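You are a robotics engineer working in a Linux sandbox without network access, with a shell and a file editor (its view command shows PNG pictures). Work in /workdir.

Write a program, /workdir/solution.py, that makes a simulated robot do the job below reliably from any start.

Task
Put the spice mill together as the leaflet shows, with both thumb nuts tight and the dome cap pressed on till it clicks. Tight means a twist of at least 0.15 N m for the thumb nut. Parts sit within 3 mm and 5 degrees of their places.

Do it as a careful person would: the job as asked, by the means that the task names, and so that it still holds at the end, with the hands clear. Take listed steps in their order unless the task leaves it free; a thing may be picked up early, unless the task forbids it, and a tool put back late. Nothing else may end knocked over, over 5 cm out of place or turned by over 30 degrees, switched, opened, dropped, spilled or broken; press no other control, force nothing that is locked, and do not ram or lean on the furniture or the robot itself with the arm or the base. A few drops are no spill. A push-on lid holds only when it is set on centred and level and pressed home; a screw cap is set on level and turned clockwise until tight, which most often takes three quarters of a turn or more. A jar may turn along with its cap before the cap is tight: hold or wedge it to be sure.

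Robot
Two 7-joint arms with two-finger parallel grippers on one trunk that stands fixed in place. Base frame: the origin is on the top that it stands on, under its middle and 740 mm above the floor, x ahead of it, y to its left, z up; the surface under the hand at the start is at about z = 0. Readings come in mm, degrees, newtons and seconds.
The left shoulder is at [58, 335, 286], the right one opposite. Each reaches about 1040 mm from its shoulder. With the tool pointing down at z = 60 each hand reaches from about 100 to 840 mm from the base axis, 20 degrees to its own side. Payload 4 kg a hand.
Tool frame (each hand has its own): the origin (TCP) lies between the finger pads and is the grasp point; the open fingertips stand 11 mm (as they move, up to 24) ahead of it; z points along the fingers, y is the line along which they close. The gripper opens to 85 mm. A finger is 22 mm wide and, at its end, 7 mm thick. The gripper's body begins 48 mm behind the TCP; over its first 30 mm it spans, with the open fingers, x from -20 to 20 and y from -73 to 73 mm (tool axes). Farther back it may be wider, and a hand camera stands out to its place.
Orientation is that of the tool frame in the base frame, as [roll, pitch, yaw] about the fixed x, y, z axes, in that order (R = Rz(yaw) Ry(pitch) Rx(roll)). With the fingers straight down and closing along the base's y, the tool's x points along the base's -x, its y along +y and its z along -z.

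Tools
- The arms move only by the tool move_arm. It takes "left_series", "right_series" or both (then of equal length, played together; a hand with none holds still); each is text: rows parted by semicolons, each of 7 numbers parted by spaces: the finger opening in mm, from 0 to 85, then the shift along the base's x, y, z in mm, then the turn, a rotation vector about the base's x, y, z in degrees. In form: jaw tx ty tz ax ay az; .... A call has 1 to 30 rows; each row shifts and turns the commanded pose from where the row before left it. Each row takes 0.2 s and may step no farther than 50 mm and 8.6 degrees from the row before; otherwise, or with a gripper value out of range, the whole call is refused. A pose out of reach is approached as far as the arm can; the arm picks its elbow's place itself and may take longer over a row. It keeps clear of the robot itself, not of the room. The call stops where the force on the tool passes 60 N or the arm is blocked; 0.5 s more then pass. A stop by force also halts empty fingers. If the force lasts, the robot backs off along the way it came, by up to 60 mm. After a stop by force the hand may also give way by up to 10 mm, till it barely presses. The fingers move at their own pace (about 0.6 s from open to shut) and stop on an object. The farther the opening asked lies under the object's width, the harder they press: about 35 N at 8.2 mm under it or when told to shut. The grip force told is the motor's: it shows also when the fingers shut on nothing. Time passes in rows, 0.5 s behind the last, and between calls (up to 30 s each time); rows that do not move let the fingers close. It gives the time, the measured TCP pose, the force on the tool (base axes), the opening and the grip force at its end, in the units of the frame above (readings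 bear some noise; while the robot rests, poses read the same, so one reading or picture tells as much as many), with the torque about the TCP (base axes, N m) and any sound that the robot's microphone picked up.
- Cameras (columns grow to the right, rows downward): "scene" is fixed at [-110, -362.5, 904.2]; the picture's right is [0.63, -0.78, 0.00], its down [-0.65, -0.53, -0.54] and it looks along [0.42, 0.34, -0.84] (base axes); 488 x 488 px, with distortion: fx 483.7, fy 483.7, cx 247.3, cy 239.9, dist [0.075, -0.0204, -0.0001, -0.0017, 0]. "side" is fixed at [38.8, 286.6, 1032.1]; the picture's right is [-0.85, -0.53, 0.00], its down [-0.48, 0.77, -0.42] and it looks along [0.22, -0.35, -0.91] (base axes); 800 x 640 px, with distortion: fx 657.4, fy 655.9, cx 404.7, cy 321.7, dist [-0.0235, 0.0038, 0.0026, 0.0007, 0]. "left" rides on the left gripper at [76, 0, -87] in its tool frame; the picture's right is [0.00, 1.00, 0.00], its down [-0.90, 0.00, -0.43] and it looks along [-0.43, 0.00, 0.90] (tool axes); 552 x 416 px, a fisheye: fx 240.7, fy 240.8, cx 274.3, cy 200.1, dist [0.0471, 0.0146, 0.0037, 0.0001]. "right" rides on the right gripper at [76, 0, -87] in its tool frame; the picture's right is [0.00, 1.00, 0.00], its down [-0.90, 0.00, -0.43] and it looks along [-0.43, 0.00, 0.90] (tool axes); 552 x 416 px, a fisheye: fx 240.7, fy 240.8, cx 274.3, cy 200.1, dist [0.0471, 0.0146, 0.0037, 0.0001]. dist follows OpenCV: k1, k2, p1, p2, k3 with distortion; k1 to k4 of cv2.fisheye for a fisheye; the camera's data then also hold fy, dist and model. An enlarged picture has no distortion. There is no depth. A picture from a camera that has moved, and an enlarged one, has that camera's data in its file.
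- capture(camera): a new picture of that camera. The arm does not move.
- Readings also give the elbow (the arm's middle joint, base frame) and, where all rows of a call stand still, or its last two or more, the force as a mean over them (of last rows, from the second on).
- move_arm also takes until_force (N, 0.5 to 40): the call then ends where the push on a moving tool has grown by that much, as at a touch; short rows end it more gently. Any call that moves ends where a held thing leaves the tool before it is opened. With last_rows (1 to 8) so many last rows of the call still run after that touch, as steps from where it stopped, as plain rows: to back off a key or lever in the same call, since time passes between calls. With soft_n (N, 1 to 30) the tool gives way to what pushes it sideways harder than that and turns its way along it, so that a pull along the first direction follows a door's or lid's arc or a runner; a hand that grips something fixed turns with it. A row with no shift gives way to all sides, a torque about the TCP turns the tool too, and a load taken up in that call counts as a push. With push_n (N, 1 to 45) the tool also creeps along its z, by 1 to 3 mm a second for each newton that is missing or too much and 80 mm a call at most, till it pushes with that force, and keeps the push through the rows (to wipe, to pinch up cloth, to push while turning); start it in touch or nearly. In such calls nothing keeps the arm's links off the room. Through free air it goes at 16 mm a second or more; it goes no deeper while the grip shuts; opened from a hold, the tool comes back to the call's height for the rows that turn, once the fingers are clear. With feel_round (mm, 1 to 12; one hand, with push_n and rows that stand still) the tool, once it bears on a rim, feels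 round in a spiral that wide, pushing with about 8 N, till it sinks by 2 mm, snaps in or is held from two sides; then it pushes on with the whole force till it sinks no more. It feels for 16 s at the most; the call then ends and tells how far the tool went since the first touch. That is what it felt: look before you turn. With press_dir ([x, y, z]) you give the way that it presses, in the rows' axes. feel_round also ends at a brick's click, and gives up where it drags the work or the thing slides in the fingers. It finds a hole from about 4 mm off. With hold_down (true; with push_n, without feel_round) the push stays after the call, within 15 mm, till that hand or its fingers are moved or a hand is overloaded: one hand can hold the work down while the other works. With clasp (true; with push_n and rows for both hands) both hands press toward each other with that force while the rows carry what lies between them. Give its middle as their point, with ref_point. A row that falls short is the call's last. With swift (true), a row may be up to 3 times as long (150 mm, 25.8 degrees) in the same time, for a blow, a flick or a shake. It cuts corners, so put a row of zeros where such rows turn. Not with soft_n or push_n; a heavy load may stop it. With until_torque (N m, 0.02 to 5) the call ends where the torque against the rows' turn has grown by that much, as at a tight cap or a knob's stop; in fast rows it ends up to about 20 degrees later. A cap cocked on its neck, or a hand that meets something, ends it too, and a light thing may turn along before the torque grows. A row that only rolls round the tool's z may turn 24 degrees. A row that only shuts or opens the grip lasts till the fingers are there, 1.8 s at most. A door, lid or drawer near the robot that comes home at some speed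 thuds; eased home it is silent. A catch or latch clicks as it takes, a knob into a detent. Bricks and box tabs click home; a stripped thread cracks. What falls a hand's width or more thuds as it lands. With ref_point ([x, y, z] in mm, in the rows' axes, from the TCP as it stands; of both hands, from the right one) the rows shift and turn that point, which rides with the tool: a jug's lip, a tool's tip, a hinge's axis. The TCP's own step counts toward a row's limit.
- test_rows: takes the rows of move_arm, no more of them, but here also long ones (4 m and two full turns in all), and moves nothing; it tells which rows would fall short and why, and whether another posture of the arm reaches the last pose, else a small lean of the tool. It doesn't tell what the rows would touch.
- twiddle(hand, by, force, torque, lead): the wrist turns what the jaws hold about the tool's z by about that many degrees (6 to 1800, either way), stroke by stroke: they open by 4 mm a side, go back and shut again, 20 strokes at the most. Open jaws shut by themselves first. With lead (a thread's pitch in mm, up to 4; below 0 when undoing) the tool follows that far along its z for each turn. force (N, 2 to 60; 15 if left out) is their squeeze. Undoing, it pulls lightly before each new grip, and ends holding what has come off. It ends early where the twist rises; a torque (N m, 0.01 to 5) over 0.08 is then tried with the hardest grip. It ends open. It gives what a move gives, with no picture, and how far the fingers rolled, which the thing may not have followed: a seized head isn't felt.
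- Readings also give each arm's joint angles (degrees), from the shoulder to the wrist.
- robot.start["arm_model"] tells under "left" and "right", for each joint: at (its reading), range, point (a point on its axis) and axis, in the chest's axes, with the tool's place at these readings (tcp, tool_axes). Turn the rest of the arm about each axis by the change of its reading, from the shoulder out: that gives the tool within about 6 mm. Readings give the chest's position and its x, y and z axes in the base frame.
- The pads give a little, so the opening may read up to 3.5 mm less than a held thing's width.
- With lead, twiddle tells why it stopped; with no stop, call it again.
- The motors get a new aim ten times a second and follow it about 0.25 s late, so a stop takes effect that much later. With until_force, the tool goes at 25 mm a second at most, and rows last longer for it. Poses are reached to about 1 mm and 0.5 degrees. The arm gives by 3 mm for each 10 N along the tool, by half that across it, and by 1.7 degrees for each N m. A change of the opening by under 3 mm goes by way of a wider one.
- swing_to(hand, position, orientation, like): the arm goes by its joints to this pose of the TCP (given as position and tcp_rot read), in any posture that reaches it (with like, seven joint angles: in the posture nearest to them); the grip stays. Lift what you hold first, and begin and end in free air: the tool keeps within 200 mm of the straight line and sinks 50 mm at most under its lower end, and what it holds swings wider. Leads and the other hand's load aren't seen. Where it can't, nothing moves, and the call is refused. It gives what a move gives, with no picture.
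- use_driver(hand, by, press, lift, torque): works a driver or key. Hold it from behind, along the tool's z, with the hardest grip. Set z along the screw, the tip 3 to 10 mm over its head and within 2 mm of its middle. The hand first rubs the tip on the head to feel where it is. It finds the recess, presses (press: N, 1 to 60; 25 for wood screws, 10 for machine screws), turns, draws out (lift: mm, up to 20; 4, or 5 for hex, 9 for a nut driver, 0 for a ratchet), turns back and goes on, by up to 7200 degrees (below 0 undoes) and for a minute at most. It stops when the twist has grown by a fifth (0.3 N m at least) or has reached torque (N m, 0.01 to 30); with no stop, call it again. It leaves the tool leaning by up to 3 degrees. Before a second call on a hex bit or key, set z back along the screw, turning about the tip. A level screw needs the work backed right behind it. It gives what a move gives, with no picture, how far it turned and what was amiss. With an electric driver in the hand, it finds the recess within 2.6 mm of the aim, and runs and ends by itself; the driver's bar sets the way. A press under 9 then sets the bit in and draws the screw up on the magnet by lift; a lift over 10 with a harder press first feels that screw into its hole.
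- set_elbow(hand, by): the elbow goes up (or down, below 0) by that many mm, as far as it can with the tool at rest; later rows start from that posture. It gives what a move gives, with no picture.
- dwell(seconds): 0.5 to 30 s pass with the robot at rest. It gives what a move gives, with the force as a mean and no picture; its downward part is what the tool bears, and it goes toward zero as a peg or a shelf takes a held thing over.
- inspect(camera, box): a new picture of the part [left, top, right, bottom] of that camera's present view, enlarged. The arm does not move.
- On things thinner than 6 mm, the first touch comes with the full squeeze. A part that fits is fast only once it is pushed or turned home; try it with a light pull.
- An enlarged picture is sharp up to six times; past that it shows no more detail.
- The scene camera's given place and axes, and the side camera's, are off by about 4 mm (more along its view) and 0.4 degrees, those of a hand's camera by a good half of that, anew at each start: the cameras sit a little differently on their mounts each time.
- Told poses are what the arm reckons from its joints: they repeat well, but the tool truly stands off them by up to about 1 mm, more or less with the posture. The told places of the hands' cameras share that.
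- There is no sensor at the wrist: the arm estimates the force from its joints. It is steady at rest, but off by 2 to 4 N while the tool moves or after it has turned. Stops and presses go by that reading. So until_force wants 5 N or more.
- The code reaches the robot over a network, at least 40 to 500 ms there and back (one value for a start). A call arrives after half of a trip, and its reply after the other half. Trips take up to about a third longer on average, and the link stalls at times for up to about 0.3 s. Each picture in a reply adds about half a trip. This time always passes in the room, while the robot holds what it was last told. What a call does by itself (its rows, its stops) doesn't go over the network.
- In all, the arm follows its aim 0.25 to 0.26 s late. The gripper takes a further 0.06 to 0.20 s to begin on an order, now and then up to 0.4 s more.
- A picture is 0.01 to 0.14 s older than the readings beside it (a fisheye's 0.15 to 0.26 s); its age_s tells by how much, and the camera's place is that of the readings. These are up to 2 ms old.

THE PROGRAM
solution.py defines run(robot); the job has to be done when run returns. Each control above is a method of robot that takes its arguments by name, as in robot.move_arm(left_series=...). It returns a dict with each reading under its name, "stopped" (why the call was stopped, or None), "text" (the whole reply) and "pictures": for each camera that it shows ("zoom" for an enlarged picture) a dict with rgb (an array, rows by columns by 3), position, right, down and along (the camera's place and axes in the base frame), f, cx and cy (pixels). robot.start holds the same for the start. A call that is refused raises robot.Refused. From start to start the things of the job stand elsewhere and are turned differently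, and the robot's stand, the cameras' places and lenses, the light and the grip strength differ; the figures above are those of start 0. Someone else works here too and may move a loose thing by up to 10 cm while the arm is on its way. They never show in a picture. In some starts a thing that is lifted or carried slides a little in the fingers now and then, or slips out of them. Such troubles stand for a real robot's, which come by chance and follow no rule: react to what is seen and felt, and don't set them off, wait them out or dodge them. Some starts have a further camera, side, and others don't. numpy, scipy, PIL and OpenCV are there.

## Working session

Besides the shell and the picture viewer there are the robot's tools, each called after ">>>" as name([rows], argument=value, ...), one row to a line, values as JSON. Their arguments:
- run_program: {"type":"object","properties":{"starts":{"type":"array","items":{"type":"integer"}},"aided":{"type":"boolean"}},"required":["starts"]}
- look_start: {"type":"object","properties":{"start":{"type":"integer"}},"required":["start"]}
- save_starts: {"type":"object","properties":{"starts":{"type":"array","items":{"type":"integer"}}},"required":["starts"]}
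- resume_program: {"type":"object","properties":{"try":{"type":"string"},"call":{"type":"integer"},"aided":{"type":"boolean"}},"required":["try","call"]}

Start 0 reads:
t: 0.0
left_position: [430.7, 160.8, 335.0]
left_tcp_rot: [180.0, 0.0, 180.0]
left_wrist_force: [0.0, 0.0, 0.0]
left_moment: [0.0, 0.0, 0.0]
left_grip_width: 85.2
left_grip_force: 0.0
left_joint angles: [-16.5, 23.2, -60.8, 84.5, 20.2, 84.1, 135.6]
left_elbow: [211.8, 383.7, 675.0]
right_position: [477.6, -260.3, 336.8]
right_tcp_rot: [179.9, 0.1, 179.9]
right_wrist_force: [0.0, 0.0, 0.0]
right_moment: [0.0, 0.0, 0.0]
right_grip_width: 85.2
right_grip_force: 0.0
right_joint angles: [-35.0, 34.5, -79.3, 81.3, 33.8, 91.1, 138.6]
right_elbow: [245.1, -472.1, 636.0]
chest position: [-0.0, -0.1, 285.7]
chest axes: [[1.0, 0.0004, 0.0], [-0.0004, 1.0, 0.0], [0.0, 0.0, 1.0]]
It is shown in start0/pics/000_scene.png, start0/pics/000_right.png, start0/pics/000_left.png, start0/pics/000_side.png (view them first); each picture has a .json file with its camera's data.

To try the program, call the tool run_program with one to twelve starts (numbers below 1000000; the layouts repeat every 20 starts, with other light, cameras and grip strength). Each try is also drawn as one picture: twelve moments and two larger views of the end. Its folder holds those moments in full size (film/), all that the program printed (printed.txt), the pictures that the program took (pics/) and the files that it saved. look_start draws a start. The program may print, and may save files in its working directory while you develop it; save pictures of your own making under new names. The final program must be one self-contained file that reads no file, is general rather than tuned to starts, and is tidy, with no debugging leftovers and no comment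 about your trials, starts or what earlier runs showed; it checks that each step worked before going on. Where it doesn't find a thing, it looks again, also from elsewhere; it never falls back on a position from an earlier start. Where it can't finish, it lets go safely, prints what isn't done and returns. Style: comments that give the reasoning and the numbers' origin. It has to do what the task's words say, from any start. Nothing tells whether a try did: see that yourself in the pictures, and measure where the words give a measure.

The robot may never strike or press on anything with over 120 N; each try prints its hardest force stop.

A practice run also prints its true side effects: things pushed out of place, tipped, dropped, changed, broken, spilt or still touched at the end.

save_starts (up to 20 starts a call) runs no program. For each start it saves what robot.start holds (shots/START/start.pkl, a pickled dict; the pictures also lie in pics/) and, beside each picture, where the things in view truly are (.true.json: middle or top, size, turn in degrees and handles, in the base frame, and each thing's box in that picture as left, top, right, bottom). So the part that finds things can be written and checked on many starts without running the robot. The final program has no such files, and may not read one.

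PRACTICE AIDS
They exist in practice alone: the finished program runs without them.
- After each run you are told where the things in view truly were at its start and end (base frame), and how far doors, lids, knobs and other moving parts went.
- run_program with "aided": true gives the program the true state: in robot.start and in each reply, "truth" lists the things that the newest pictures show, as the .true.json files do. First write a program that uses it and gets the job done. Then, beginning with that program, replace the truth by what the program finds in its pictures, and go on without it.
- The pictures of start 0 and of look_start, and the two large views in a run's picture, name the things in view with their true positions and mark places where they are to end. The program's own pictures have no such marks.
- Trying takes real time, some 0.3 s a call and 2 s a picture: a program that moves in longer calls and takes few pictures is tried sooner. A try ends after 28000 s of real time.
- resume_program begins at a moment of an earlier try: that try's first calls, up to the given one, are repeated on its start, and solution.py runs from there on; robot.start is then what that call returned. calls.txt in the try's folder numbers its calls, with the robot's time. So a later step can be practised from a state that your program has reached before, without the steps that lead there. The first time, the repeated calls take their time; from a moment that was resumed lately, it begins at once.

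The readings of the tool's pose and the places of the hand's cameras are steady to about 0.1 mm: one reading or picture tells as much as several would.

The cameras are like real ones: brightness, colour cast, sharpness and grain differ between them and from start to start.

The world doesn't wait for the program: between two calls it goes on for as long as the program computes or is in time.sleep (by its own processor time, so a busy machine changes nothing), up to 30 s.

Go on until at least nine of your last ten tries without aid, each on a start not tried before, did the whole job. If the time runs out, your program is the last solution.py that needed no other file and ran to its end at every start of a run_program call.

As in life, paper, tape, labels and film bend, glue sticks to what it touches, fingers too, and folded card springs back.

```bash
cd /workdir; ls -laR . | head -50; cat start0/pics/*.json; nproc; python3 -c "import cv2, scipy, numpy; print(cv2.__version__, scipy.__version__, numpy.__version__)"; pip list 2>/dev/null
```

```text
.:
total 16
drwxr-xr-x  4 agent agent 4096 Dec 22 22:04 .
drwxr-xr-x 22 root  root  4096 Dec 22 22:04 ..
drwxr-xr-x  2 agent agent 4096 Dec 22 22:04 pics
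drwxr-xr-x  3 agent agent 4096 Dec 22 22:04 start0

./pics:
total 8
drwxr-xr-x 2 agent agent 4096 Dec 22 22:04 .
drwxr-xr-x 4 agent agent 4096 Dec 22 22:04 ..

./start0:
total 12
drwxr-xr-x 3 agent agent 4096 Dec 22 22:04 .
drwxr-xr-x 4 agent agent 4096 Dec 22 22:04 ..
drwxr-xr-x 2 agent agent 4096 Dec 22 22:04 pics

./start0/pics:
total 1688
drwxr-xr-x 2 agent agent   4096 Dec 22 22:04 .
drwxr-xr-x 3 agent agent   4096 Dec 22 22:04 ..
-rw-r--r-- 1 agent agent    268 Jan  1  1970 000_left.json
-rw-r--r-- 1 agent agent 289891 Jan  1  1970 000_left.png
-rw-r--r-- 1 agent agent    268 Jan  1  1970 000_right.json
-rw-r--r-- 1 agent agent 364375 Jan  1  1970 000_right.png
-rw-r--r-- 1 agent agent    276 Jan  1  1970 000_scene.json
-rw-r--r-- 1 agent agent 383549 Jan  1  1970 000_scene.png
-rw-r--r-- 1 agent agent    274 Jan  1  1970 000_side.json
-rw-r--r-- 1 agent agent 659807 Jan  1  1970 000_side.png
{"position": [354.9, 161.0, 420.9], "right": [0.0015, 1.0, -0.002], "down": [0.9028, -0.0005, 0.4302], "along": [0.4302, -0.0024, -0.9028], "f": 240.7, "cx": 274.3, "cy": 200.1, "fy": 240.8, "dist": [0.0471, 0.0146, 0.0037, 0.0001], "model": "fisheye", "age_s": 0.182}{"position": [401.7, -260.4, 423.7], "right": [0.002, 1.0, -0.0012], "down": [0.9022, -0.0012, 0.4313], "along": [0.4313, -0.002, -0.9022], "f": 240.7, "cx": 274.3, "cy": 200.1, "fy": 240.8, "dist": [0.0471, 0.0146, 0.0037, 0.0001], "model": "fisheye", "age_s": 0.171}{"position": [-110.0, -362.5, 904.2], "right": [0.6286, -0.7777, 0.0], "down": [-0.6528, -0.5276, -0.5436], "along": [0.4227, 0.3417, -0.8394], "f": 483.7, "cx": 247.3, "cy": 239.9, "fy": 483.7, "dist": [0.075, -0.0204, -0.0001, -0.0017, 0], "model": "radial", "age_s": 0.131}{"position": [38.8, 286.6, 1032.1], "right": [-0.8472, -0.5312, 0.0], "down":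 [-0.4828, 0.7701, -0.4169], "along": [0.2215, -0.3532, -0.9089], "f": 657.4, "cx": 404.7, "cy": 321.7, "fy": 655.9, "dist": [-0.0235, 0.0038, 0.0026, 0.0007, 0], "model": "radial", "age_s": 0.123}2
4.12.0 1.16.1 2.3.5
```

View /workdir/start0/pics/000_scene.png

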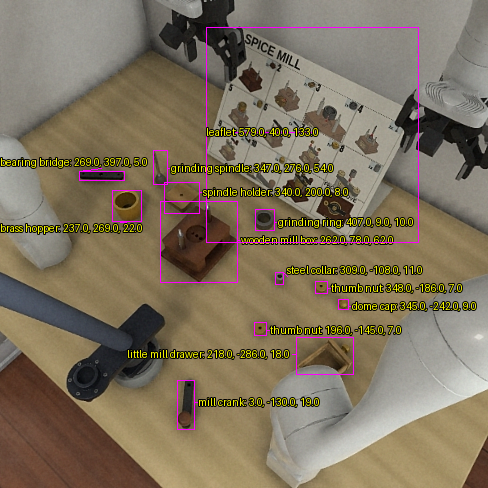

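View /workdir/start0/pics/000_right.png

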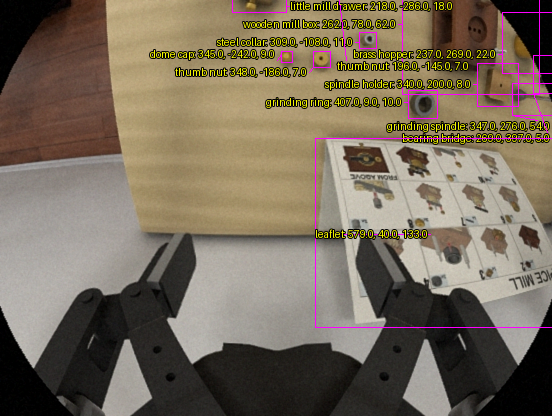

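View /workdir/start0/pics/000_left.png

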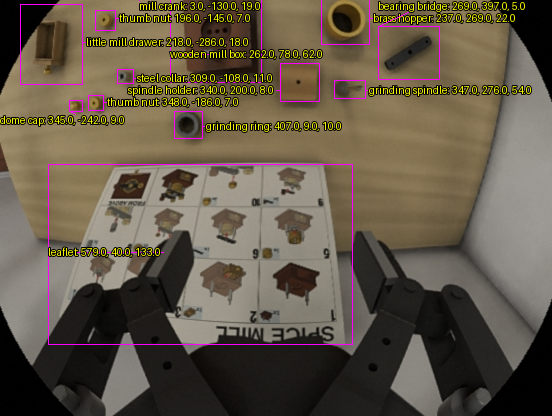

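View /workdir/start0/pics/000_side.png

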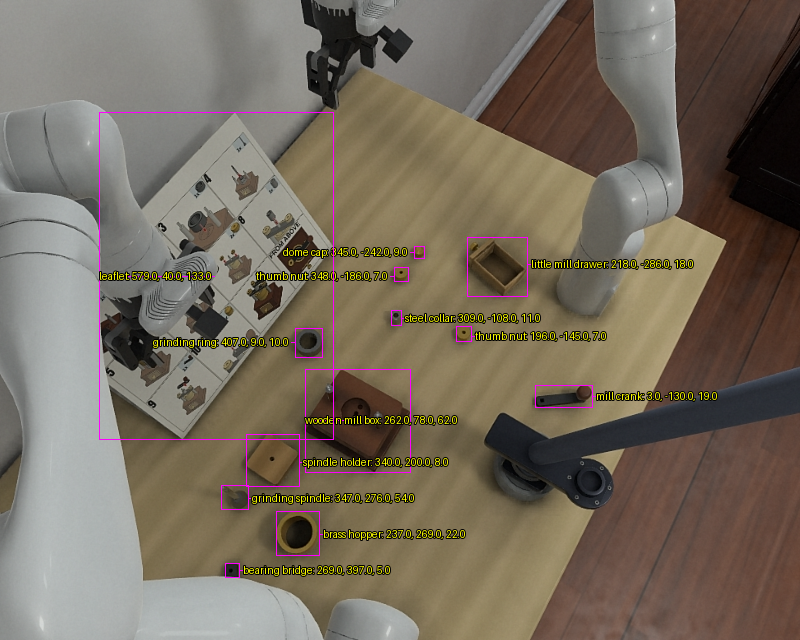

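>>> save_starts(starts=[0,1,2,3,4,5,6,7,8,9,10,11,12,13,14,15,16,17,18,19])

```text
shots/0: start.pkl, pics/000_scene.true.json, pics/000_right.true.json, pics/000_left.true.json, pics/000_side.true.json
shots/1: start.pkl, pics/000_scene.true.json, pics/000_right.true.json, pics/000_left.true.json, pics/000_side.true.json
shots/2: start.pkl, pics/000_scene.true.json, pics/000_right.true.json, pics/000_left.true.json, pics/000_side.true.json
shots/3: start.pkl, pics/000_scene.true.json, pics/000_right.true.json, pics/000_left.true.json, pics/000_side.true.json
shots/4: start.pkl, pics/000_scene.true.json, pics/000_right.true.json, pics/000_left.true.json, pics/000_side.true.json
shots/5: start.pkl, pics/000_scene.true.json, pics/000_right.true.json, pics/000_left.true.json, pics/000_side.true.json
shots/6: start.pkl, pics/000_scene.true.json, pics/000_right.true.json, pics/000_left.true.json, pics/000_side.true.json
shots/7: start.pkl, pics/000_scene.true.json, pics/000_right.true.json, pics/000_left.true.json, pics/000_side.true.json
shots/8: start.pkl, pics/000_scene.true.json, pics/000_right.true.json, pics/000_left.true.json, pics/000_side.true.json
shots/9: start.pkl, pics/000_scene.true.json, pics/000_right.true.json, pics/000_left.true.json, pics/000_side.true.json
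shots/10: start.pkl, pics/000_scene.true.json, pics/000_right.true.json, pics/000_left.true.json, pics/000_side.true.json
shots/11: start.pkl, pics/000_scene.true.json, pics/000_right.true.json, pics/000_left.true.json, pics/000_side.true.json
shots/12: start.pkl, pics/000_scene.true.json, pics/000_right.true.json, pics/000_left.true.json, pics/000_side.true.json
shots/13: start.pkl, pics/000_scene.true.json, pics/000_right.true.json, pics/000_left.true.json, pics/000_side.true.json
shots/14: start.pkl, pics/000_scene.true.json, pics/000_right.true.json, pics/000_left.true.json, pics/000_side.true.json
shots/15: start.pkl, pics/000_scene.true.json, pics/000_right.true.json, pics/000_left.true.json, pics/000_side.true.json
shots/16: start.pkl, pics/000_scene.true.json, pics/000_right.true.json, pics/000_left.true.json, pics/000_side.true.json
shots/17: start.pkl, pics/000_scene.true.json, pics/000_right.true.json, pics/000_left.true.json, pics/000_side.true.json
shots/18: start.pkl, pics/000_scene.true.json, pics/000_right.true.json, pics/000_left.true.json, pics/000_side.true.json
shots/19: start.pkl, pics/000_scene.true.json, pics/000_right.true.json, pics/000_left.true.json, pics/000_side.true.json
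```

```bash
cd /workdir; ls shots shots/0 shots/0/pics; cat shots/0/pics/*scene.true.json; python3 -c "
import pickle
d=pickle.load(open('shots/0/start.pkl','rb'))
for k,v in d.items():
    if k=='pictures':
        for c,p in v.items(): print(c,{a:b for a,b in p.items() if a!='rgb'})
    else: print(k,v)
"
```

```text
shots:
0
1
10
11
12
13
14
15
16
17
18
19
2
3
4
5
6
7
8
9

shots/0:
pics
start.pkl

shots/0/pics:
000_left.json
000_left.png
000_left.true.json
000_right.json
000_right.png
000_right.true.json
000_scene.json
000_scene.png
000_scene.true.json
000_side.json
000_side.png
000_side.true.json
{"time_s": 0.0, "things": [{"name": "wooden mill box", "centre": [262.0, 78.0, 62.0], "size": [130.0, 112.0, 124.0], "yaw": 2.0, "tilt": 0, "foot_top_z": [0.0, 124.0], "box": [160, 201, 237, 282]}, {"name": "little mill drawer", "centre": [218.0, -286.0, 18.0], "size": [58.0, 105.0, 36.0], "yaw": 75.0, "tilt": 0, "foot_top_z": [0.0, 36.0], "box": [296, 337, 353, 374]}, {"name": "grinding ring", "centre": [407.0, 9.0, 10.0], "size": [44.0, 44.0, 20.0], "yaw": -85.0, "tilt": 0, "foot_top_z": [0.0, 20.0], "box": [255, 209, 274, 230]}, {"name": "grinding spindle", "centre": [347.0, 276.0, 54.0], "size": [27.0, 27.0, 108.0], "yaw": 31.0, "tilt": 0, "foot_top_z": [0.0, 108.0], "box": [153, 150, 167, 184]}, {"name": "brass hopper", "centre": [237.0, 269.0, 22.0], "size": [58.0, 58.0, 45.0], "yaw": 103.0, "tilt": 0, "foot_top_z": [0.0, 45.0], "box": [112, 190, 141, 221]}, {"name": "bearing bridge", "centre": [269.0, 397.0, 5.0], "size": [104.0, 18.0, 9.0], "yaw": 127.0, "tilt": 0, "foot_top_z": [0.0, 9.0], "box": [79, 171, 124, 180]}, {"name": "steel collar", "centre": [309.0, -108.0, 11.0], "size": [18.0, 18.0, 22.0], "yaw": 176.0, "tilt": 0, "foot_top_z": [0.0, 22.0], "box": [275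, 272, 283, 284]}, {"name": "mill crank", "centre": [3.0, -130.0, 19.0], "size": [84.0, 23.0, 38.0], "yaw": -142.0, "tilt": 0, "foot_top_z": [0.0, 38.0], "box": [177, 380, 194, 429]}, {"name": "thumb nut", "centre": [196.0, -145.0, 7.0], "size": [24.0, 24.0, 14.0], "yaw": -150.0, "tilt": 0, "foot_top_z": [0.0, 14.0], "box": [254, 322, 266, 335]}, {"name": "thumb nut", "centre": [348.0, -186.0, 7.0], "size": [24.0, 24.0, 14.0], "yaw": -176.0, "tilt": 0, "foot_top_z": [0.0, 14.0], "box": [315, 281, 327, 293]}, {"name": "dome cap", "centre": [345.0, -242.0, 9.0], "size": [18.0, 18.0, 17.0], "yaw": -140.0, "tilt": 0, "foot_top_z": [0.0, 17.0], "box": [338, 299, 348, 309]}, {"name": "leaflet", "centre": [579.0, 40.0, 133.0], "size": [420.0, 193.0, 265.0], "yaw": -90.0, "tilt": 0, "foot_top_z": [0.0, 265.0], "box": [206, 27, 418, 242]}, {"name": "spindle holder", "centre": [340.0, 200.0, 8.0], "size": [60.0, 60.0, 16.0], "yaw": -90.0, "tilt": 0, "foot_top_z": [0.0, 16.0], "box": [164, 182, 199, 213]}]}stopped None
text t: 0.0
left_position: [430.7, 160.8, 335.0]
left_tcp_rot: [180.0, 0.0, 180.0]
left_wrist_force: [0.0, 0.0, 0.0]
left_moment: [0.0, 0.0, 0.0]
left_grip_width: 85.2
left_grip_force: 0.0
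left_joint angles: [-16.5, 23.2, -60.8, 84.5, 20.2, 84.1, 135.6]
left_elbow: [211.8, 383.7, 675.0]
right_position: [477.6, -260.3, 336.8]
right_tcp_rot: [179.9, 0.1, 179.9]
right_wrist_force: [0.0, 0.0, 0.0]
right_moment: [0.0, 0.0, 0.0]
right_grip_width: 85.2
right_grip_force: 0.0
right_joint angles: [-35.0, 34.5, -79.3, 81.3, 33.8, 91.1, 138.6]
right_elbow: [245.1, -472.1, 636.0]
chest position: [-0.0, -0.1, 285.7]
chest axes: [[1.0, 0.0004, 0.0], [-0.0004, 1.0, 0.0], [0.0, 0.0, 1.0]]
t 0.0
left_position [430.7, 160.8, 335.0]
left_tcp_rot [180.0, 0.0, 180.0]
left_wrist_force [0.0, 0.0, 0.0]
left_moment [0.0, 0.0, 0.0]
left_grip_width 85.2
left_grip_force 0.0
left_joint angles [-16.5, 23.2, -60.8, 84.5, 20.2, 84.1, 135.6]
left_elbow [211.8, 383.7, 675.0]
right_position [477.6, -260.3, 336.8]
right_tcp_rot [179.9, 0.1, 179.9]
right_wrist_force [0.0, 0.0, 0.0]
right_moment [0.0, 0.0, 0.0]
right_grip_width 85.2
right_grip_force 0.0
right_joint angles [-35.0, 34.5, -79.3, 81.3, 33.8, 91.1, 138.6]
right_elbow [245.1, -472.1, 636.0]
chest position [-0.0, -0.1, 285.7]
chest axes [[1.0, 0.0004, 0.0], [-0.0004, 1.0, 0.0], [0.0, 0.0, 1.0]]
scene {'position': array([-110. , -362.5,  904.2]), 'right': array([ 0.6286, -0.7777,  0.    ]), 'down': array([-0.6528, -0.5276, -0.5436]), 'along': array([ 0.4227,  0.3417, -0.8394]), 'f': 483.7, 'cx': 247.3, 'cy': 239.9, 'fy': 483.7, 'dist': array([ 0.075 , -0.0204, -0.0001, -0.0017,  0.    ]), 'model': 'radial', 'age_s': 0.131}
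right {'position': array([ 401.7, -260.4,  423.7]), 'right': array([ 0.002 ,  1.    , -0.0012]), 'down': array([ 0.9022, -0.0012,  0.4313]), 'along': array([ 0.4313, -0.002 , -0.9022]), 'f': 240.7, 'cx': 274.3, 'cy': 200.1, 'fy': 240.8, 'dist': array([0.0471, 0.0146, 0.0037, 0.0001]), 'model': 'fisheye', 'age_s': 0.171}
left {'position': array([354.9, 161. , 420.9]), 'right': array([ 0.0015,  1.    , -0.002 ]), 'down': array([ 9.028e-01, -5.000e-04,  4.302e-01]), 'along': array([ 0.4302, -0.0024, -0.9028]), 'f': 240.7, 'cx': 274.3, 'cy': 200.1, 'fy': 240.8, 'dist': array([0.0471, 0.0146, 0.0037, 0.0001]), 'model': 'fisheye', 'age_s': 0.182}
side {'position': array([  38.8,  286.6, 1032.1]), 'right': array([-0.8472, -0.5312,  0.    ]), 'down': array([-0.4828,  0.7701, -0.4169]), 'along': array([ 0.2215, -0.3532, -0.9089]), 'f': 657.4, 'cx': 404.7, 'cy': 321.7, 'fy': 655.9, 'dist': array([-0.0235,  0.0038,  0.0026,  0.0007,  0.    ]), 'model': 'radial', 'age_s': 0.123}
arm_model {'left': {'at': [-16.49, 23.22, -60.84, 84.48, 20.25, 84.11, 135.65], 'range': [[-175.0, 175.0], [-126.0, 126.0], [-175.0, 175.0], [2.0, 145.0], [-175.0, 175.0], [-117.0, 117.0], [-175.0, 175.0]], 'point': [[60.0, 330.0, -128.3], [58.5, 335.2, 0.0], [136.2, 364.8, 193.4], [211.7, 383.9, 388.9], [355.7, 234.4, 369.7], [430.9, 160.5, 358.8], [430.7, 160.4, 191.3]], 'axis': [[0.0, 0.0, -1.0], [-0.2839, 0.9589, 0.0], [0.378, 0.1119, 0.919], [0.6312, 0.695, -0.3443], [0.7105, -0.6962, -0.1028], [0.6999, 0.7143, 0.0], [-0.0001, 0.0001, -1.0]], 'slides': [False, False, False, False, False, False, False], 'tcp': [430.7, 160.4, 49.3], 'tool_axes': [[-1.0, 0.0012, 0.0001], [0.0012, 1.0, 0.0001], [-0.0001, 0.0001, -1.0]]}, 'right': {'at': [-35.04, 34.47, -79.3, 81.32, 33.78, 91.1, 138.63], 'range': [[-175.0,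 175.0], [-126.0, 126.0], [-175.0, 175.0], [2.0, 145.0], [-175.0, 175.0], [-117.0, 117.0], [-175.0, 175.0]], 'point': [[60.0, -330.0, -128.3], [56.9, -334.4, 0.0], [150.7, -408.0, 173.5], [244.7, -472.4, 350.5], [397.8, -331.0, 358.3], [477.3, -261.1, 360.5], [477.3, -260.7, 193.0]], 'axis': [[0.0, 0.0, 1.0], [0.5741, 0.8188, 0.0], [-0.4634, 0.3249, -0.8244], [-0.5567, 0.6171, 0.5561], [-0.7515, -0.6594, -0.0206], [-0.6595, 0.7517, 0.0003], [-0.0009, -0.0011, 1.0]], 'slides': [False, False, False, False, False, False, False], 'tcp': [477.4, -260.6, 51.0], 'tool_axes': [[-1.0, 0.0019, -0.0009], [0.0019, 1.0, 0.0011], [0.0009, 0.0011, -1.0]]}}
```

```bash
cd /workdir; cat > /tmp/tr.py <<'E'
import json,glob,pickle
for s in range(20):
    T={}
    for f in glob.glob(f'shots/{s}/pics/*.true.json'):
        for t in json.load(open(f))['things']:
            T[(t['name'],tuple(t['centre']))]=t
    d=pickle.load(open(f'shots/{s}/start.pkl','rb'))
    print('==',s,len(T),list(d['pictures']),d['left_position'],d['right_position'],d['chest position'],d['pictures']['scene']['position'],d['pictures']['scene']['rgb'].shape,d['pictures']['left']['rgb'].shape, d['pictures']['left']['f'], d['arm_model']['left']['point'][0])
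    for k in sorted(T):
        t=T[k]; print('   ',t['name'],t['centre'],t['size'],t['yaw'],t['tilt'],{a:b for a,b in t.items() if a not in('name','centre','size','yaw','tilt','box','foot_top_z')} or '')
E
python3 /tmp/tr.py
python3 -c "
from PIL import Image
W=Image.new('RGB',(488*4,488*3))
for s in range(12):
    W.paste(Image.open(f'shots/{s}/pics/000_scene.png').resize((488,488)),(488*(s%4),488*(s//4)))
W.save('/tmp/m.png')"
```

```text
== 0 13 ['scene', 'right', 'left', 'side'] [430.7, 160.8, 335.0] [477.6, -260.3, 336.8] [-0.0, -0.1, 285.7] [-110.  -362.5  904.2] (488, 488, 3) (416, 552, 3) 240.7 [60.0, 330.0, -128.3]
    bearing bridge [269.0, 397.0, 5.0] [104.0, 18.0, 9.0] 127.0 0 
    brass hopper [237.0, 269.0, 22.0] [58.0, 58.0, 45.0] 103.0 0 
    dome cap [345.0, -242.0, 9.0] [18.0, 18.0, 17.0] -140.0 0 
    grinding ring [407.0, 9.0, 10.0] [44.0, 44.0, 20.0] -85.0 0 
    grinding spindle [347.0, 276.0, 54.0] [27.0, 27.0, 108.0] 31.0 0 
    leaflet [579.0, 40.0, 133.0] [420.0, 193.0, 265.0] -90.0 0 
    little mill drawer [218.0, -286.0, 18.0] [58.0, 105.0, 36.0] 75.0 0 
    mill crank [3.0, -130.0, 19.0] [84.0, 23.0, 38.0] -142.0 0 
    spindle holder [340.0, 200.0, 8.0] [60.0, 60.0, 16.0] -90.0 0 
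    steel collar [309.0, -108.0, 11.0] [18.0, 18.0, 22.0] 176.0 0 
    thumb nut [196.0, -145.0, 7.0] [24.0, 24.0, 14.0] -150.0 0 
    thumb nut [348.0, -186.0, 7.0] [24.0, 24.0, 14.0] -176.0 0 
    wooden mill box [262.0, 78.0, 62.0] [130.0, 112.0, 124.0] 2.0 0 
== 1 13 ['scene', 'right', 'left', 'side'] [440.5, 131.1, 336.3] [452.3, -301.9, 293.9] [-0.0, 0.0, 285.8] [  62.2 -513.3  877. ] (488, 488, 3) (416, 552, 3) 240.7 [60.0, 330.0, -128.3]
    bearing bridge [416.0, 269.0, 5.0] [104.0, 18.0, 9.0] -54.0 0 
    brass hopper [431.0, 93.0, 22.0] [58.0, 58.0, 45.0] 177.0 0 
    dome cap [315.0, -204.0, 9.0] [18.0, 18.0, 17.0] -59.0 0 
    grinding ring [409.0, 12.0, 10.0] [44.0, 44.0, 20.0] 98.0 0 
    grinding spindle [262.0, 284.0, 54.0] [27.0, 27.0, 108.0] 47.0 0 
    leaflet [579.0, -10.0, 133.0] [420.0, 193.0, 265.0] -90.0 0 
    little mill drawer [332.0, -291.0, 18.0] [58.0, 105.0, 36.0] -77.0 0 
    mill crank [197.0, -276.0, 19.0] [84.0, 23.0, 38.0] -64.0 0 
    spindle holder [340.0, 150.0, 8.0] [60.0, 60.0, 16.0] -90.0 0 
    steel collar [383.0, -89.0, 11.0] [18.0, 18.0, 22.0] -9.0 0 
    thumb nut [27.0, -86.0, 7.0] [24.0, 24.0, 14.0] -24.0 0 
    thumb nut [344.0, -40.0, 7.0] [24.0, 24.0, 14.0] 152.0 0 
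    wooden mill box [166.0, -12.0, 62.0] [130.0, 112.0, 124.0] -46.0 0 
== 2 13 ['scene', 'right', 'left', 'side'] [448.0, 103.7, 314.7] [364.8, -279.9, 336.5] [0.1, -0.1, 285.7] [-209.7 -416.9  846.3] (488, 488, 3) (416, 552, 3) 240.7 [60.0, 330.0, -128.3]
    bearing bridge [227.0, 40.0, 5.0] [104.0, 18.0, 9.0] -54.0 0 
    brass hopper [290.0, 339.0, 22.0] [58.0, 58.0, 45.0] 91.0 0 
    dome cap [179.0, -284.0, 9.0] [18.0, 18.0, 17.0] -179.0 0 
    grinding ring [337.0, 227.0, 10.0] [44.0, 44.0, 20.0] -73.0 0 
    grinding spindle [455.0, 216.0, 54.0] [27.0, 27.0, 108.0] -27.0 0 
    leaflet [629.0, -10.0, 133.0] [420.0, 193.0, 265.0] -90.0 0 
    little mill drawer [382.0, -91.0, 18.0] [58.0, 105.0, 36.0] -44.0 0 
    mill crank [346.0, 60.0, 19.0] [84.0, 23.0, 38.0] 131.0 0 
    spindle holder [390.0, 150.0, 8.0] [60.0, 60.0, 16.0] -90.0 0 
    steel collar [349.0, -185.0, 11.0] [18.0, 18.0, 22.0] -47.0 0 
    thumb nut [97.0, -235.0, 7.0] [24.0, 24.0, 14.0] 84.0 0 
    thumb nut [249.0, -278.0, 7.0] [24.0, 24.0, 14.0] 82.0 0 
    wooden mill box [210.0, -109.0, 62.0] [130.0, 112.0, 124.0] -88.0 0 
== 3 13 ['scene', 'right', 'left', 'side'] [445.4, 113.3, 275.8] [511.1, -373.6, 286.7] [0.2, -0.0, 285.7] [ 304.4 -618.4  915.9] (488, 488, 3) (416, 552, 3) 240.7 [60.0, 330.0, -128.3]
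    bearing bridge [389.0, 347.0, 5.0] [104.0, 18.0, 9.0] 100.0 0 
    brass hopper [153.0, 269.0, 22.0] [58.0, 58.0, 45.0] -96.0 0 
    dome cap [428.0, -207.0, 9.0] [18.0, 18.0, 17.0] -68.0 0 
    grinding ring [91.0, -40.0, 10.0] [44.0, 44.0, 20.0] -40.0 0 
    grinding spindle [260.0, -58.0, 54.0] [27.0, 27.0, 108.0] -106.0 0 
    leaflet [529.0, 90.0, 133.0] [420.0, 193.0, 265.0] -90.0 0 
    little mill drawer [78.0, 156.0, 18.0] [58.0, 105.0, 36.0] 18.0 0 
    mill crank [278.0, -171.0, 19.0] [84.0, 23.0, 38.0] 29.0 0 
    spindle holder [290.0, 250.0, 8.0] [60.0, 60.0, 16.0] -90.0 0 
    steel collar [337.0, -112.0, 11.0] [18.0, 18.0, 22.0] -38.0 0 
    thumb nut [196.0, -297.0, 7.0] [24.0, 24.0, 14.0] -136.0 0 
    thumb nut [298.0, -276.0, 7.0] [24.0, 24.0, 14.0] 85.0 0 
    wooden mill box [228.0, 67.0, 62.0] [130.0, 112.0, 124.0] 109.0 0 
== 4 13 ['scene', 'right', 'left', 'side'] [488.0, 239.2, 320.5] [504.6, -200.8, 267.2] [-0.0, -0.0, 285.7] [-156.2  373.6  830.2] (488, 488, 3) (416, 552, 3) 240.7 [60.0, 330.0, -128.3]
    bearing bridge [359.0, 280.0, 5.0] [104.0, 18.0, 9.0] -178.0 0 
    brass hopper [121.0, 48.0, 22.0] [58.0, 58.0, 45.0] -7.0 0 
    dome cap [375.0, -122.0, 9.0] [18.0, 18.0, 17.0] 180.0 0 
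    grinding ring [393.0, 228.0, 10.0] [44.0, 44.0, 20.0] 175.0 0 
    grinding spindle [286.0, 104.0, 15.0] [27.0, 27.0, 108.0] -178.0 88 
    leaflet [579.0, -10.0, 133.0] [420.0, 193.0, 265.0] -90.0 0 
    little mill drawer [198.0, -143.0, 18.0] [58.0, 105.0, 36.0] 133.0 0 
    mill crank [363.0, -176.0, 19.0] [84.0, 23.0, 38.0] 24.0 0 
    spindle holder [262.0, 190.0, 8.0] [60.0, 60.0, 16.0] -86.0 0 
    steel collar [194.0, -15.0, 11.0] [18.0, 18.0, 22.0] 29.0 0 
    thumb nut [235.0, -325.0, 7.0] [24.0, 24.0, 14.0] 18.0 0 
    thumb nut [437.0, -28.0, 7.0] [24.0, 24.0, 14.0] 94.0 0 
    wooden mill box [335.0, 0.0, 62.0] [130.0, 112.0, 124.0] -86.0 0 
== 5 13 ['scene', 'right', 'left', 'side'] [416.0, 349.9, 366.6] [439.7, -134.9, 345.7] [0.1, 0.1, 285.7] [ 118.7 -728.2  638. ] (488, 488, 3) (416, 552, 3) 240.7 [60.0, 330.0, -128.3]
    bearing bridge [313.0, 454.0, 5.0] [104.0, 18.0, 9.0] -179.0 0 
    brass hopper [279.0, 334.0, 22.0] [58.0, 58.0, 45.0] -18.0 0 
    dome cap [149.0, -208.0, 9.0] [18.0, 18.0, 17.0] 2.0 0 
    grinding ring [256.0, 258.0, 10.0] [44.0, 44.0, 20.0] 179.0 0 
    grinding spindle [479.0, 485.0, 54.0] [27.0, 27.0, 108.0] 126.0 0 
    leaflet [620.0, 12.0, 133.0] [420.0, 193.0, 265.0] -89.0 0 
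    little mill drawer [434.0, -253.0, 18.0] [58.0, 105.0, 36.0] -68.0 0 
    mill crank [396.0, 120.0, 19.0] [84.0, 23.0, 38.0] 172.0 0 
    spindle holder [390.0, 250.0, 8.0] [60.0, 60.0, 16.0] -90.0 0 
    steel collar [439.0, -35.0, 11.0] [18.0, 18.0, 22.0] -101.0 0 
    thumb nut [337.0, 44.0, 7.0] [24.0, 24.0, 14.0] 69.0 0 
    thumb nut [386.0, -174.0, 7.0] [24.0, 24.0, 14.0] 172.0 0 
    wooden mill box [192.0, 103.0, 62.0] [130.0, 112.0, 124.0] -15.0 0 
== 6 13 ['scene', 'right', 'left', 'side'] [429.1, 164.5, 337.0] [456.1, -295.5, 323.5] [-0.0, -0.0, 285.8] [ 354.1 -807.3  713.2] (488, 488, 3) (416, 552, 3) 240.7 [60.0, 330.0, -128.3]
    bearing bridge [540.0, 243.0, 5.0] [104.0, 18.0, 9.0] -59.0 0 
    brass hopper [403.0, 298.0, 22.0] [58.0, 58.0, 45.0] 11.0 0 
    dome cap [326.0, -205.0, 9.0] [18.0, 18.0, 17.0] -26.0 0 
    grinding ring [162.0, 314.0, 10.0] [44.0, 44.0, 20.0] -170.0 0 
    grinding spindle [401.0, 84.0, 54.0] [27.0, 27.0, 108.0] -116.0 0 
    leaflet [596.0, -44.0, 133.0] [420.0, 193.0, 265.0] -92.0 0 
    little mill drawer [362.0, -373.0, 18.0] [58.0, 105.0, 36.0] 51.0 0 
    mill crank [155.0, 71.0, 19.0] [84.0, 23.0, 38.0] 127.0 0 
    spindle holder [390.0, 150.0, 8.0] [60.0, 60.0, 16.0] -90.0 0 
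    steel collar [114.0, -191.0, 11.0] [18.0, 18.0, 22.0] 16.0 0 
    thumb nut [162.0, -204.0, 7.0] [24.0, 24.0, 14.0] -68.0 0 
    thumb nut [499.0, -314.0, 7.0] [24.0, 24.0, 14.0] -11.0 0 
    wooden mill box [365.0, -44.0, 62.0] [130.0, 112.0, 124.0] 41.0 0 
== 7 13 ['scene', 'right', 'left', 'side'] [430.1, 163.0, 310.0] [472.8, -269.4, 293.5] [-0.1, -0.1, 285.9] [ 362.7 -855.6  721.6] (488, 488, 3) (416, 552, 3) 240.7 [60.0, 330.0, -128.3]
    bearing bridge [534.0, 270.0, 5.0] [104.0, 18.0, 9.0] -156.0 0 
    brass hopper [265.0, 252.0, 22.0] [58.0, 58.0, 45.0] 76.0 0 
    dome cap [224.0, -229.0, 9.0] [18.0, 18.0, 17.0] 95.0 0 
    grinding ring [117.0, 224.0, 10.0] [44.0, 44.0, 20.0] -24.0 0 
    grinding spindle [242.0, 134.0, 54.0] [27.0, 27.0, 108.0] 151.0 0 
    leaflet [608.0, -24.0, 133.0] [420.0, 193.0, 265.0] -87.0 0 
    little mill drawer [291.0, -133.0, 18.0] [58.0, 105.0, 36.0] -88.0 0 
    mill crank [451.0, -146.0, 19.0] [84.0, 23.0, 38.0] -121.0 0 
    spindle holder [390.0, 150.0, 8.0] [60.0, 60.0, 16.0] -90.0 0 
    steel collar [408.0, -71.0, 11.0] [18.0, 18.0, 22.0] 77.0 0 
    thumb nut [317.0, -235.0, 7.0] [24.0, 24.0, 14.0] 154.0 0 
    thumb nut [431.0, -424.0, 7.0] [24.0, 24.0, 14.0] 111.0 0 
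    wooden mill box [297.0, 27.0, 62.0] [130.0, 112.0, 124.0] 8.0 0 
== 8 13 ['scene', 'right', 'left', 'side'] [536.6, 87.3, 306.1] [509.5, -368.8, 286.3] [0.1, 0.1, 285.9] [ 287.  -761.1  758.9] (488, 488, 3) (416, 552, 3) 240.7 [60.0, 330.0, -128.3]
    bearing bridge [413.0, 312.0, 5.0] [104.0, 18.0, 9.0] 27.0 0 
    brass hopper [227.0, 307.0, 22.0] [58.0, 58.0, 45.0] -31.0 0 
    dome cap [309.0, -424.0, 9.0] [18.0, 18.0, 17.0] 80.0 0 
    grinding ring [75.0, 115.0, 10.0] [44.0, 44.0, 20.0] -86.0 0 
    grinding spindle [422.0, 142.0, 54.0] [27.0, 27.0, 108.0] -77.0 0 
    leaflet [579.0, 40.0, 133.0] [420.0, 193.0, 265.0] -90.0 0 
    little mill drawer [120.0, -23.0, 18.0] [58.0, 105.0, 36.0] -48.0 0 
    mill crank [229.0, 105.0, 19.0] [84.0, 23.0, 38.0] -32.0 0 
    spindle holder [340.0, 200.0, 8.0] [60.0, 60.0, 16.0] -90.0 0 
    steel collar [392.0, -140.0, 11.0] [18.0, 18.0, 22.0] 72.0 0 
    thumb nut [243.0, -146.0, 7.0] [24.0, 24.0, 14.0] -127.0 0 
    thumb nut [445.0, -163.0, 7.0] [24.0, 24.0, 14.0] -102.0 0 
    wooden mill box [301.0, -29.0, 62.0] [130.0, 112.0, 124.0] 95.0 0 
== 9 13 ['scene', 'right', 'left', 'side'] [446.6, 108.3, 260.8] [479.9, -254.9, 329.9] [-0.0, -0.1, 285.6] [  482.1 -1054.    931. ] (488, 488, 3) (416, 552, 3) 240.7 [60.0, 330.0, -128.3]
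    bearing bridge [517.0, 252.0, 5.0] [104.0, 18.0, 9.0] -115.0 0 
    brass hopper [289.0, 295.0, 22.0] [58.0, 58.0, 45.0] 17.0 0 
    dome cap [193.0, -266.0, 9.0] [18.0, 18.0, 17.0] 12.0 0 
    grinding ring [254.0, 143.0, 10.0] [44.0, 44.0, 20.0] -74.0 0 
    grinding spindle [339.0, 83.0, 54.0] [27.0, 27.0, 108.0] 2.0 0 
    leaflet [608.0, -33.0, 133.0] [420.0, 193.0, 265.0] -93.0 0 
    little mill drawer [168.0, -140.0, 18.0] [58.0, 105.0, 36.0] -9.0 0 
    mill crank [224.0, 2.0, 19.0] [84.0, 23.0, 38.0] -86.0 0 
    spindle holder [390.0, 150.0, 8.0] [60.0, 60.0, 16.0] -90.0 0 
    steel collar [257.0, -147.0, 11.0] [18.0, 18.0, 22.0] -74.0 0 
    thumb nut [301.0, -255.0, 7.0] [24.0, 24.0, 14.0] 16.0 0 
    thumb nut [546.0, -361.0, 7.0] [24.0, 24.0, 14.0] 144.0 0 
    wooden mill box [403.0, -64.0, 62.0] [130.0, 112.0, 124.0] 65.0 0 
== 10 13 ['scene', 'right', 'left', 'side'] [448.1, 102.4, 261.6] [460.4, -288.7, 275.6] [0.1, 0.1, 285.9] [-147.7 -345.5  886.8] (488, 488, 3) (416, 552, 3) 240.7 [60.0, 330.0, -128.3]
    bearing bridge [171.0, 301.0, 5.0] [104.0, 18.0, 9.0] -169.0 0 
    brass hopper [165.0, 90.0, 22.0] [58.0, 58.0, 45.0] -79.0 0 
    dome cap [370.0, -122.0, 9.0] [18.0, 18.0, 17.0] 86.0 0 
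    grinding ring [357.0, 139.0, 10.0] [44.0, 44.0, 20.0] 177.0 0 
    grinding spindle [479.0, 419.0, 54.0] [27.0, 27.0, 108.0] -6.0 0 
    leaflet [564.0, 101.0, 133.0] [420.0, 193.0, 265.0] -87.0 0 
    little mill drawer [203.0, -13.0, 18.0] [58.0, 105.0, 36.0] -179.0 0 
    mill crank [111.0, -219.0, 19.0] [84.0, 23.0, 38.0] 155.0 0 
    spindle holder [340.0, 250.0, 8.0] [60.0, 60.0, 16.0] -90.0 0 
    steel collar [298.0, -194.0, 11.0] [18.0, 18.0, 22.0] 46.0 0 
    thumb nut [201.0, -193.0, 7.0] [24.0, 24.0, 14.0] 106.0 0 
    thumb nut [273.0, -245.0, 7.0] [24.0, 24.0, 14.0] -67.0 0 
    wooden mill box [341.0, -2.0, 62.0] [130.0, 112.0, 124.0] -13.0 0 
== 11 13 ['scene', 'right', 'left', 'side'] [523.1, 322.2, 273.0] [454.5, -72.2, 265.9] [-0.0, 0.2, 285.8] [ -78.9 -360.   913.5] (488, 488, 3) (416, 552, 3) 240.7 [60.0, 330.0, -128.3]
    bearing bridge [464.0, 302.0, 5.0] [104.0, 18.0, 9.0] -109.0 0 
    brass hopper [292.0, 381.0, 22.0] [58.0, 58.0, 45.0] 68.0 0 
    dome cap [154.0, -32.0, 9.0] [18.0, 18.0, 17.0] -149.0 0 
    grinding ring [142.0, 291.0, 10.0] [44.0, 44.0, 20.0] -1.0 0 
    grinding spindle [385.0, 296.0, 54.0] [27.0, 27.0, 108.0] -172.0 0 
    leaflet [629.0, 40.0, 133.0] [420.0, 193.0, 265.0] -90.0 0 
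    little mill drawer [355.0, -217.0, 18.0] [58.0, 105.0, 36.0] 166.0 0 
    mill crank [206.0, -259.0, 19.0] [84.0, 23.0, 38.0] 75.0 0 
    spindle holder [390.0, 200.0, 8.0] [60.0, 60.0, 16.0] -90.0 0 
    steel collar [470.0, -225.0, 11.0] [18.0, 18.0, 22.0] -12.0 0 
    thumb nut [220.0, 54.0, 7.0] [24.0, 24.0, 14.0] 100.0 0 
    thumb nut [475.0, 21.0, 7.0] [24.0, 24.0, 14.0] -80.0 0 
    wooden mill box [380.0, 2.0, 62.0] [130.0, 112.0, 124.0] -83.0 0 
== 12 13 ['scene', 'right', 'left', 'side'] [523.4, 263.8, 286.2] [438.9, -136.9, 324.5] [-0.1, 0.2, 285.8] [-620.3 -779.7 1361.2] (488, 488, 3) (416, 552, 3) 240.7 [60.0, 330.0, -128.3]
    bearing bridge [243.0, 138.0, 5.0] [104.0, 18.0, 9.0] -14.0 0 
    brass hopper [436.0, 306.0, 22.0] [58.0, 58.0, 45.0] 108.0 0 
    dome cap [316.0, -320.0, 9.0] [18.0, 18.0, 17.0] 127.0 0 
    grinding ring [247.0, 367.0, 10.0] [44.0, 44.0, 20.0] -101.0 0 
    grinding spindle [141.0, 164.0, 54.0] [27.0, 27.0, 108.0] 44.0 0 
    leaflet [625.0, 53.0, 133.0] [420.0, 193.0, 265.0] -90.0 0 
    little mill drawer [181.0, 35.0, 18.0] [58.0, 105.0, 36.0] -160.0 0 
    mill crank [469.0, 79.0, 19.0] [84.0, 23.0, 38.0] -89.0 0 
    spindle holder [390.0, 200.0, 8.0] [60.0, 60.0, 16.0] -90.0 0 
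    steel collar [266.0, -90.0, 11.0] [18.0, 18.0, 22.0] 165.0 0 
    thumb nut [183.0, -314.0, 7.0] [24.0, 24.0, 14.0] -175.0 0 
    thumb nut [375.0, -274.0, 7.0] [24.0, 24.0, 14.0] -57.0 0 
    wooden mill box [368.0, 27.0, 62.0] [130.0, 112.0, 124.0] -90.0 0 
== 13 13 ['scene', 'right', 'left', 'side'] [488.1, 239.5, 271.6] [430.9, -160.4, 317.4] [0.1, 0.1, 285.9] [-227.  -414.4  729.4] (488, 488, 3) (416, 552, 3) 240.7 [60.0, 330.0, -128.3]
    bearing bridge [386.0, 334.0, 5.0] [104.0, 18.0, 9.0] 179.0 0 
    brass hopper [261.0, 335.0, 22.0] [58.0, 58.0, 45.0] 83.0 0 
    dome cap [323.0, -268.0, 9.0] [18.0, 18.0, 17.0] -19.0 0 
    grinding ring [477.0, 250.0, 10.0] [44.0, 44.0, 20.0] -147.0 0 
    grinding spindle [210.0, 262.0, 54.0] [27.0, 27.0, 108.0] 25.0 0 
    leaflet [626.0, 93.0, 133.0] [420.0, 193.0, 265.0] -90.0 0 
    little mill drawer [352.0, -45.0, 18.0] [58.0, 105.0, 36.0] 110.0 0 
    mill crank [434.0, -201.0, 19.0] [84.0, 23.0, 38.0] 30.0 0 
    spindle holder [390.0, 250.0, 8.0] [60.0, 60.0, 16.0] -90.0 0 
    steel collar [337.0, -160.0, 11.0] [18.0, 18.0, 22.0] -154.0 0 
    thumb nut [62.0, -238.0, 7.0] [24.0, 24.0, 14.0] -85.0 0 
    thumb nut [197.0, -144.0, 7.0] [24.0, 24.0, 14.0] -79.0 0 
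    wooden mill box [404.0, 132.0, 62.0] [130.0, 112.0, 124.0] 15.0 0 
== 14 13 ['scene', 'right', 'left', 'side'] [452.1, 302.4, 358.2] [456.5, -60.5, 283.9] [-0.1, 0.0, 285.8] [ 379.8 -686.   766.3] (488, 488, 3) (416, 552, 3) 240.7 [60.0, 330.0, -128.3]
    bearing bridge [440.0, 203.0, 5.0] [104.0, 18.0, 9.0] 109.0 0 
    brass hopper [229.0, 315.0, 22.0] [58.0, 58.0, 45.0] -168.0 0 
    dome cap [50.0, -95.0, 9.0] [18.0, 18.0, 17.0] 130.0 0 
    grinding ring [431.0, 333.0, 10.0] [44.0, 44.0, 20.0] -158.0 0 
    grinding spindle [222.0, 226.0, 54.0] [27.0, 27.0, 108.0] -176.0 0 
    leaflet [567.0, -83.0, 133.0] [420.0, 193.0, 265.0] -91.0 0 
    little mill drawer [194.0, -304.0, 18.0] [58.0, 105.0, 36.0] 164.0 0 
    mill crank [361.0, -326.0, 19.0] [84.0, 23.0, 38.0] 124.0 0 
    spindle holder [340.0, 150.0, 8.0] [60.0, 60.0, 16.0] -90.0 0 
    steel collar [99.0, -87.0, 11.0] [18.0, 18.0, 22.0] -16.0 0 
    thumb nut [225.0, -91.0, 7.0] [24.0, 24.0, 14.0] 1.0 0 
    thumb nut [336.0, -164.0, 7.0] [24.0, 24.0, 14.0] -30.0 0 
    wooden mill box [347.0, -22.0, 62.0] [130.0, 112.0, 124.0] -106.0 0 
== 15 13 ['scene', 'right', 'left', 'side'] [444.3, 118.3, 298.8] [448.6, -307.0, 297.8] [0.1, -0.1, 285.8] [ 439.8 -841.8  674.3] (488, 488, 3) (416, 552, 3) 240.7 [60.0, 330.0, -128.3]
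    bearing bridge [187.0, 182.0, 5.0] [104.0, 18.0, 9.0] -75.0 0 
    brass hopper [363.0, 211.0, 22.0] [58.0, 58.0, 45.0] -87.0 0 
    dome cap [240.0, -322.0, 9.0] [18.0, 18.0, 17.0] 130.0 0 
    grinding ring [338.0, 308.0, 10.0] [44.0, 44.0, 20.0] 30.0 0 
    grinding spindle [315.0, -8.0, 54.0] [27.0, 27.0, 108.0] 17.0 0 
    leaflet [579.0, -60.0, 133.0] [420.0, 193.0, 265.0] -90.0 0 
    little mill drawer [461.0, -394.0, 18.0] [58.0, 105.0, 36.0] 69.0 0 
    mill crank [28.0, -139.0, 19.0] [84.0, 23.0, 38.0] -124.0 0 
    spindle holder [340.0, 100.0, 8.0] [60.0, 60.0, 16.0] -90.0 0 
    steel collar [283.0, 53.0, 11.0] [18.0, 18.0, 22.0] -80.0 0 
    thumb nut [299.0, -332.0, 7.0] [24.0, 24.0, 14.0] -97.0 0 
    thumb nut [445.0, -179.0, 7.0] [24.0, 24.0, 14.0] 0.0 0 
    wooden mill box [265.0, -169.0, 62.0] [130.0, 112.0, 124.0] 68.0 0 
== 16 13 ['scene', 'right', 'left', 'side'] [420.6, 187.5, 283.8] [423.6, -179.5, 345.5] [-0.1, 0.0, 285.8] [ 174.9 -717.8  652.4] (488, 488, 3) (416, 552, 3) 240.7 [60.0, 330.0, -128.3]
    bearing bridge [296.0, 319.0, 5.0] [104.0, 18.0, 9.0] 104.0 0 
    brass hopper [232.0, 466.0, 22.0] [58.0, 58.0, 45.0] -132.0 0 
    dome cap [332.0, -316.0, 9.0] [18.0, 18.0, 17.0] 80.0 0 
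    grinding ring [203.0, 219.0, 10.0] [44.0, 44.0, 20.0] -152.0 0 
    grinding spindle [472.0, 312.0, 54.0] [27.0, 27.0, 108.0] -169.0 0 
    leaflet [616.0, 84.0, 133.0] [420.0, 193.0, 265.0] -90.0 0 
    little mill drawer [418.0, -177.0, 18.0] [58.0, 105.0, 36.0] 1.0 0 
    mill crank [257.0, -236.0, 19.0] [84.0, 23.0, 38.0] 171.0 0 
    spindle holder [390.0, 250.0, 8.0] [60.0, 60.0, 16.0] -90.0 0 
    steel collar [203.0, -286.0, 11.0] [18.0, 18.0, 22.0] -180.0 0 
    thumb nut [117.0, -141.0, 7.0] [24.0, 24.0, 14.0] 163.0 0 
    thumb nut [428.0, -290.0, 7.0] [24.0, 24.0, 14.0] 129.0 0 
    wooden mill box [362.0, 80.0, 62.0] [130.0, 112.0, 124.0] 149.0 0 
== 17 13 ['scene', 'right', 'left', 'side'] [459.6, 4.1, 369.4] [411.4, -355.4, 295.0] [-0.0, -0.0, 285.7] [  345.8 -1007.3   950.7] (488, 488, 3) (416, 552, 3) 240.7 [60.0, 330.0, -128.3]
    bearing bridge [24.0, 219.0, 5.0] [104.0, 18.0, 9.0] -147.0 0 
    brass hopper [125.0, 174.0, 22.0] [58.0, 58.0, 45.0] -83.0 0 
    dome cap [346.0, -243.0, 9.0] [18.0, 18.0, 17.0] 34.0 0 
    grinding ring [412.0, -73.0, 10.0] [44.0, 44.0, 20.0] -64.0 0 
    grinding spindle [242.0, 267.0, 54.0] [27.0, 27.0, 108.0] 153.0 0 
    leaflet [579.0, 40.0, 133.0] [420.0, 193.0, 265.0] -90.0 0 
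    little mill drawer [239.0, -156.0, 18.0] [58.0, 105.0, 36.0] 105.0 0 
    mill crank [381.0, 33.0, 19.0] [84.0, 23.0, 38.0] 69.0 0 
    spindle holder [340.0, 200.0, 8.0] [60.0, 60.0, 16.0] -90.0 0 
    steel collar [178.0, -254.0, 11.0] [18.0, 18.0, 22.0] -172.0 0 
    thumb nut [284.0, -380.0, 7.0] [24.0, 24.0, 14.0] -40.0 0 
    thumb nut [335.0, -140.0, 7.0] [24.0, 24.0, 14.0] 98.0 0 
    wooden mill box [248.0, 42.0, 62.0] [130.0, 112.0, 124.0] 21.0 0 
== 18 13 ['scene', 'right', 'left', 'side'] [500.7, 359.6, 301.8] [457.0, -50.6, 274.1] [-0.1, 0.1, 285.7] [-111.7 -313.9  946.2] (488, 488, 3) (416, 552, 3) 240.7 [60.0, 330.0, -128.3]
    bearing bridge [523.0, 443.0, 5.0] [104.0, 18.0, 9.0] -28.0 0 
    brass hopper [252.0, 221.0, 22.0] [58.0, 58.0, 45.0] -117.0 0 
    dome cap [457.0, 1.0, 9.0] [18.0, 18.0, 17.0] 125.0 0 
    grinding ring [288.0, 302.0, 10.0] [44.0, 44.0, 20.0] 0.0 0 
    grinding spindle [384.0, 208.0, 54.0] [27.0, 27.0, 108.0] -108.0 0 
    leaflet [616.0, 109.0, 133.0] [420.0, 193.0, 265.0] -88.0 0 
    little mill drawer [145.0, -178.0, 18.0] [58.0, 105.0, 36.0] -108.0 0 
    mill crank [170.0, -2.0, 19.0] [84.0, 23.0, 38.0] -165.0 0 
    spindle holder [390.0, 300.0, 8.0] [60.0, 60.0, 16.0] -90.0 0 
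    steel collar [477.0, 110.0, 11.0] [18.0, 18.0, 22.0] -148.0 0 
    thumb nut [127.0, -64.0, 7.0] [24.0, 24.0, 14.0] -172.0 0 
    thumb nut [338.0, -213.0, 7.0] [24.0, 24.0, 14.0] -101.0 0 
    wooden mill box [377.0, 104.0, 62.0] [130.0, 112.0, 124.0] -90.0 0 
== 19 13 ['scene', 'right', 'left', 'side'] [439.0, 136.9, 332.7] [470.5, -272.1, 349.5] [-0.1, -0.0, 285.7] [-215.1  384.1  844.7] (488, 488, 3) (416, 552, 3) 240.7 [60.0, 330.0, -128.3]
    bearing bridge [461.0, 3.0, 5.0] [104.0, 18.0, 9.0] 88.0 0 
    brass hopper [271.0, 282.0, 22.0] [58.0, 58.0, 45.0] -175.0 0 
    dome cap [190.0, -151.0, 9.0] [18.0, 18.0, 17.0] 31.0 0 
    grinding ring [136.0, 12.0, 10.0] [44.0, 44.0, 20.0] 141.0 0 
    grinding spindle [473.0, 112.0, 54.0] [27.0, 27.0, 108.0] 152.0 0 
    leaflet [616.0, -49.0, 133.0] [420.0, 193.0, 265.0] -88.0 0 
    little mill drawer [373.0, -173.0, 18.0] [58.0, 105.0, 36.0] -159.0 0 
    mill crank [221.0, 54.0, 19.0] [84.0, 23.0, 38.0] -73.0 0 
    spindle holder [390.0, 150.0, 8.0] [60.0, 60.0, 16.0] -90.0 0 
    steel collar [220.0, -96.0, 11.0] [18.0, 18.0, 22.0] -32.0 0 
    thumb nut [209.0, -255.0, 7.0] [24.0, 24.0, 14.0] 33.0 0 
    thumb nut [393.0, -311.0, 7.0] [24.0, 24.0, 14.0] -152.0 0 
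    wooden mill box [365.0, 21.0, 62.0] [130.0, 112.0, 124.0] -98.0 0 
```

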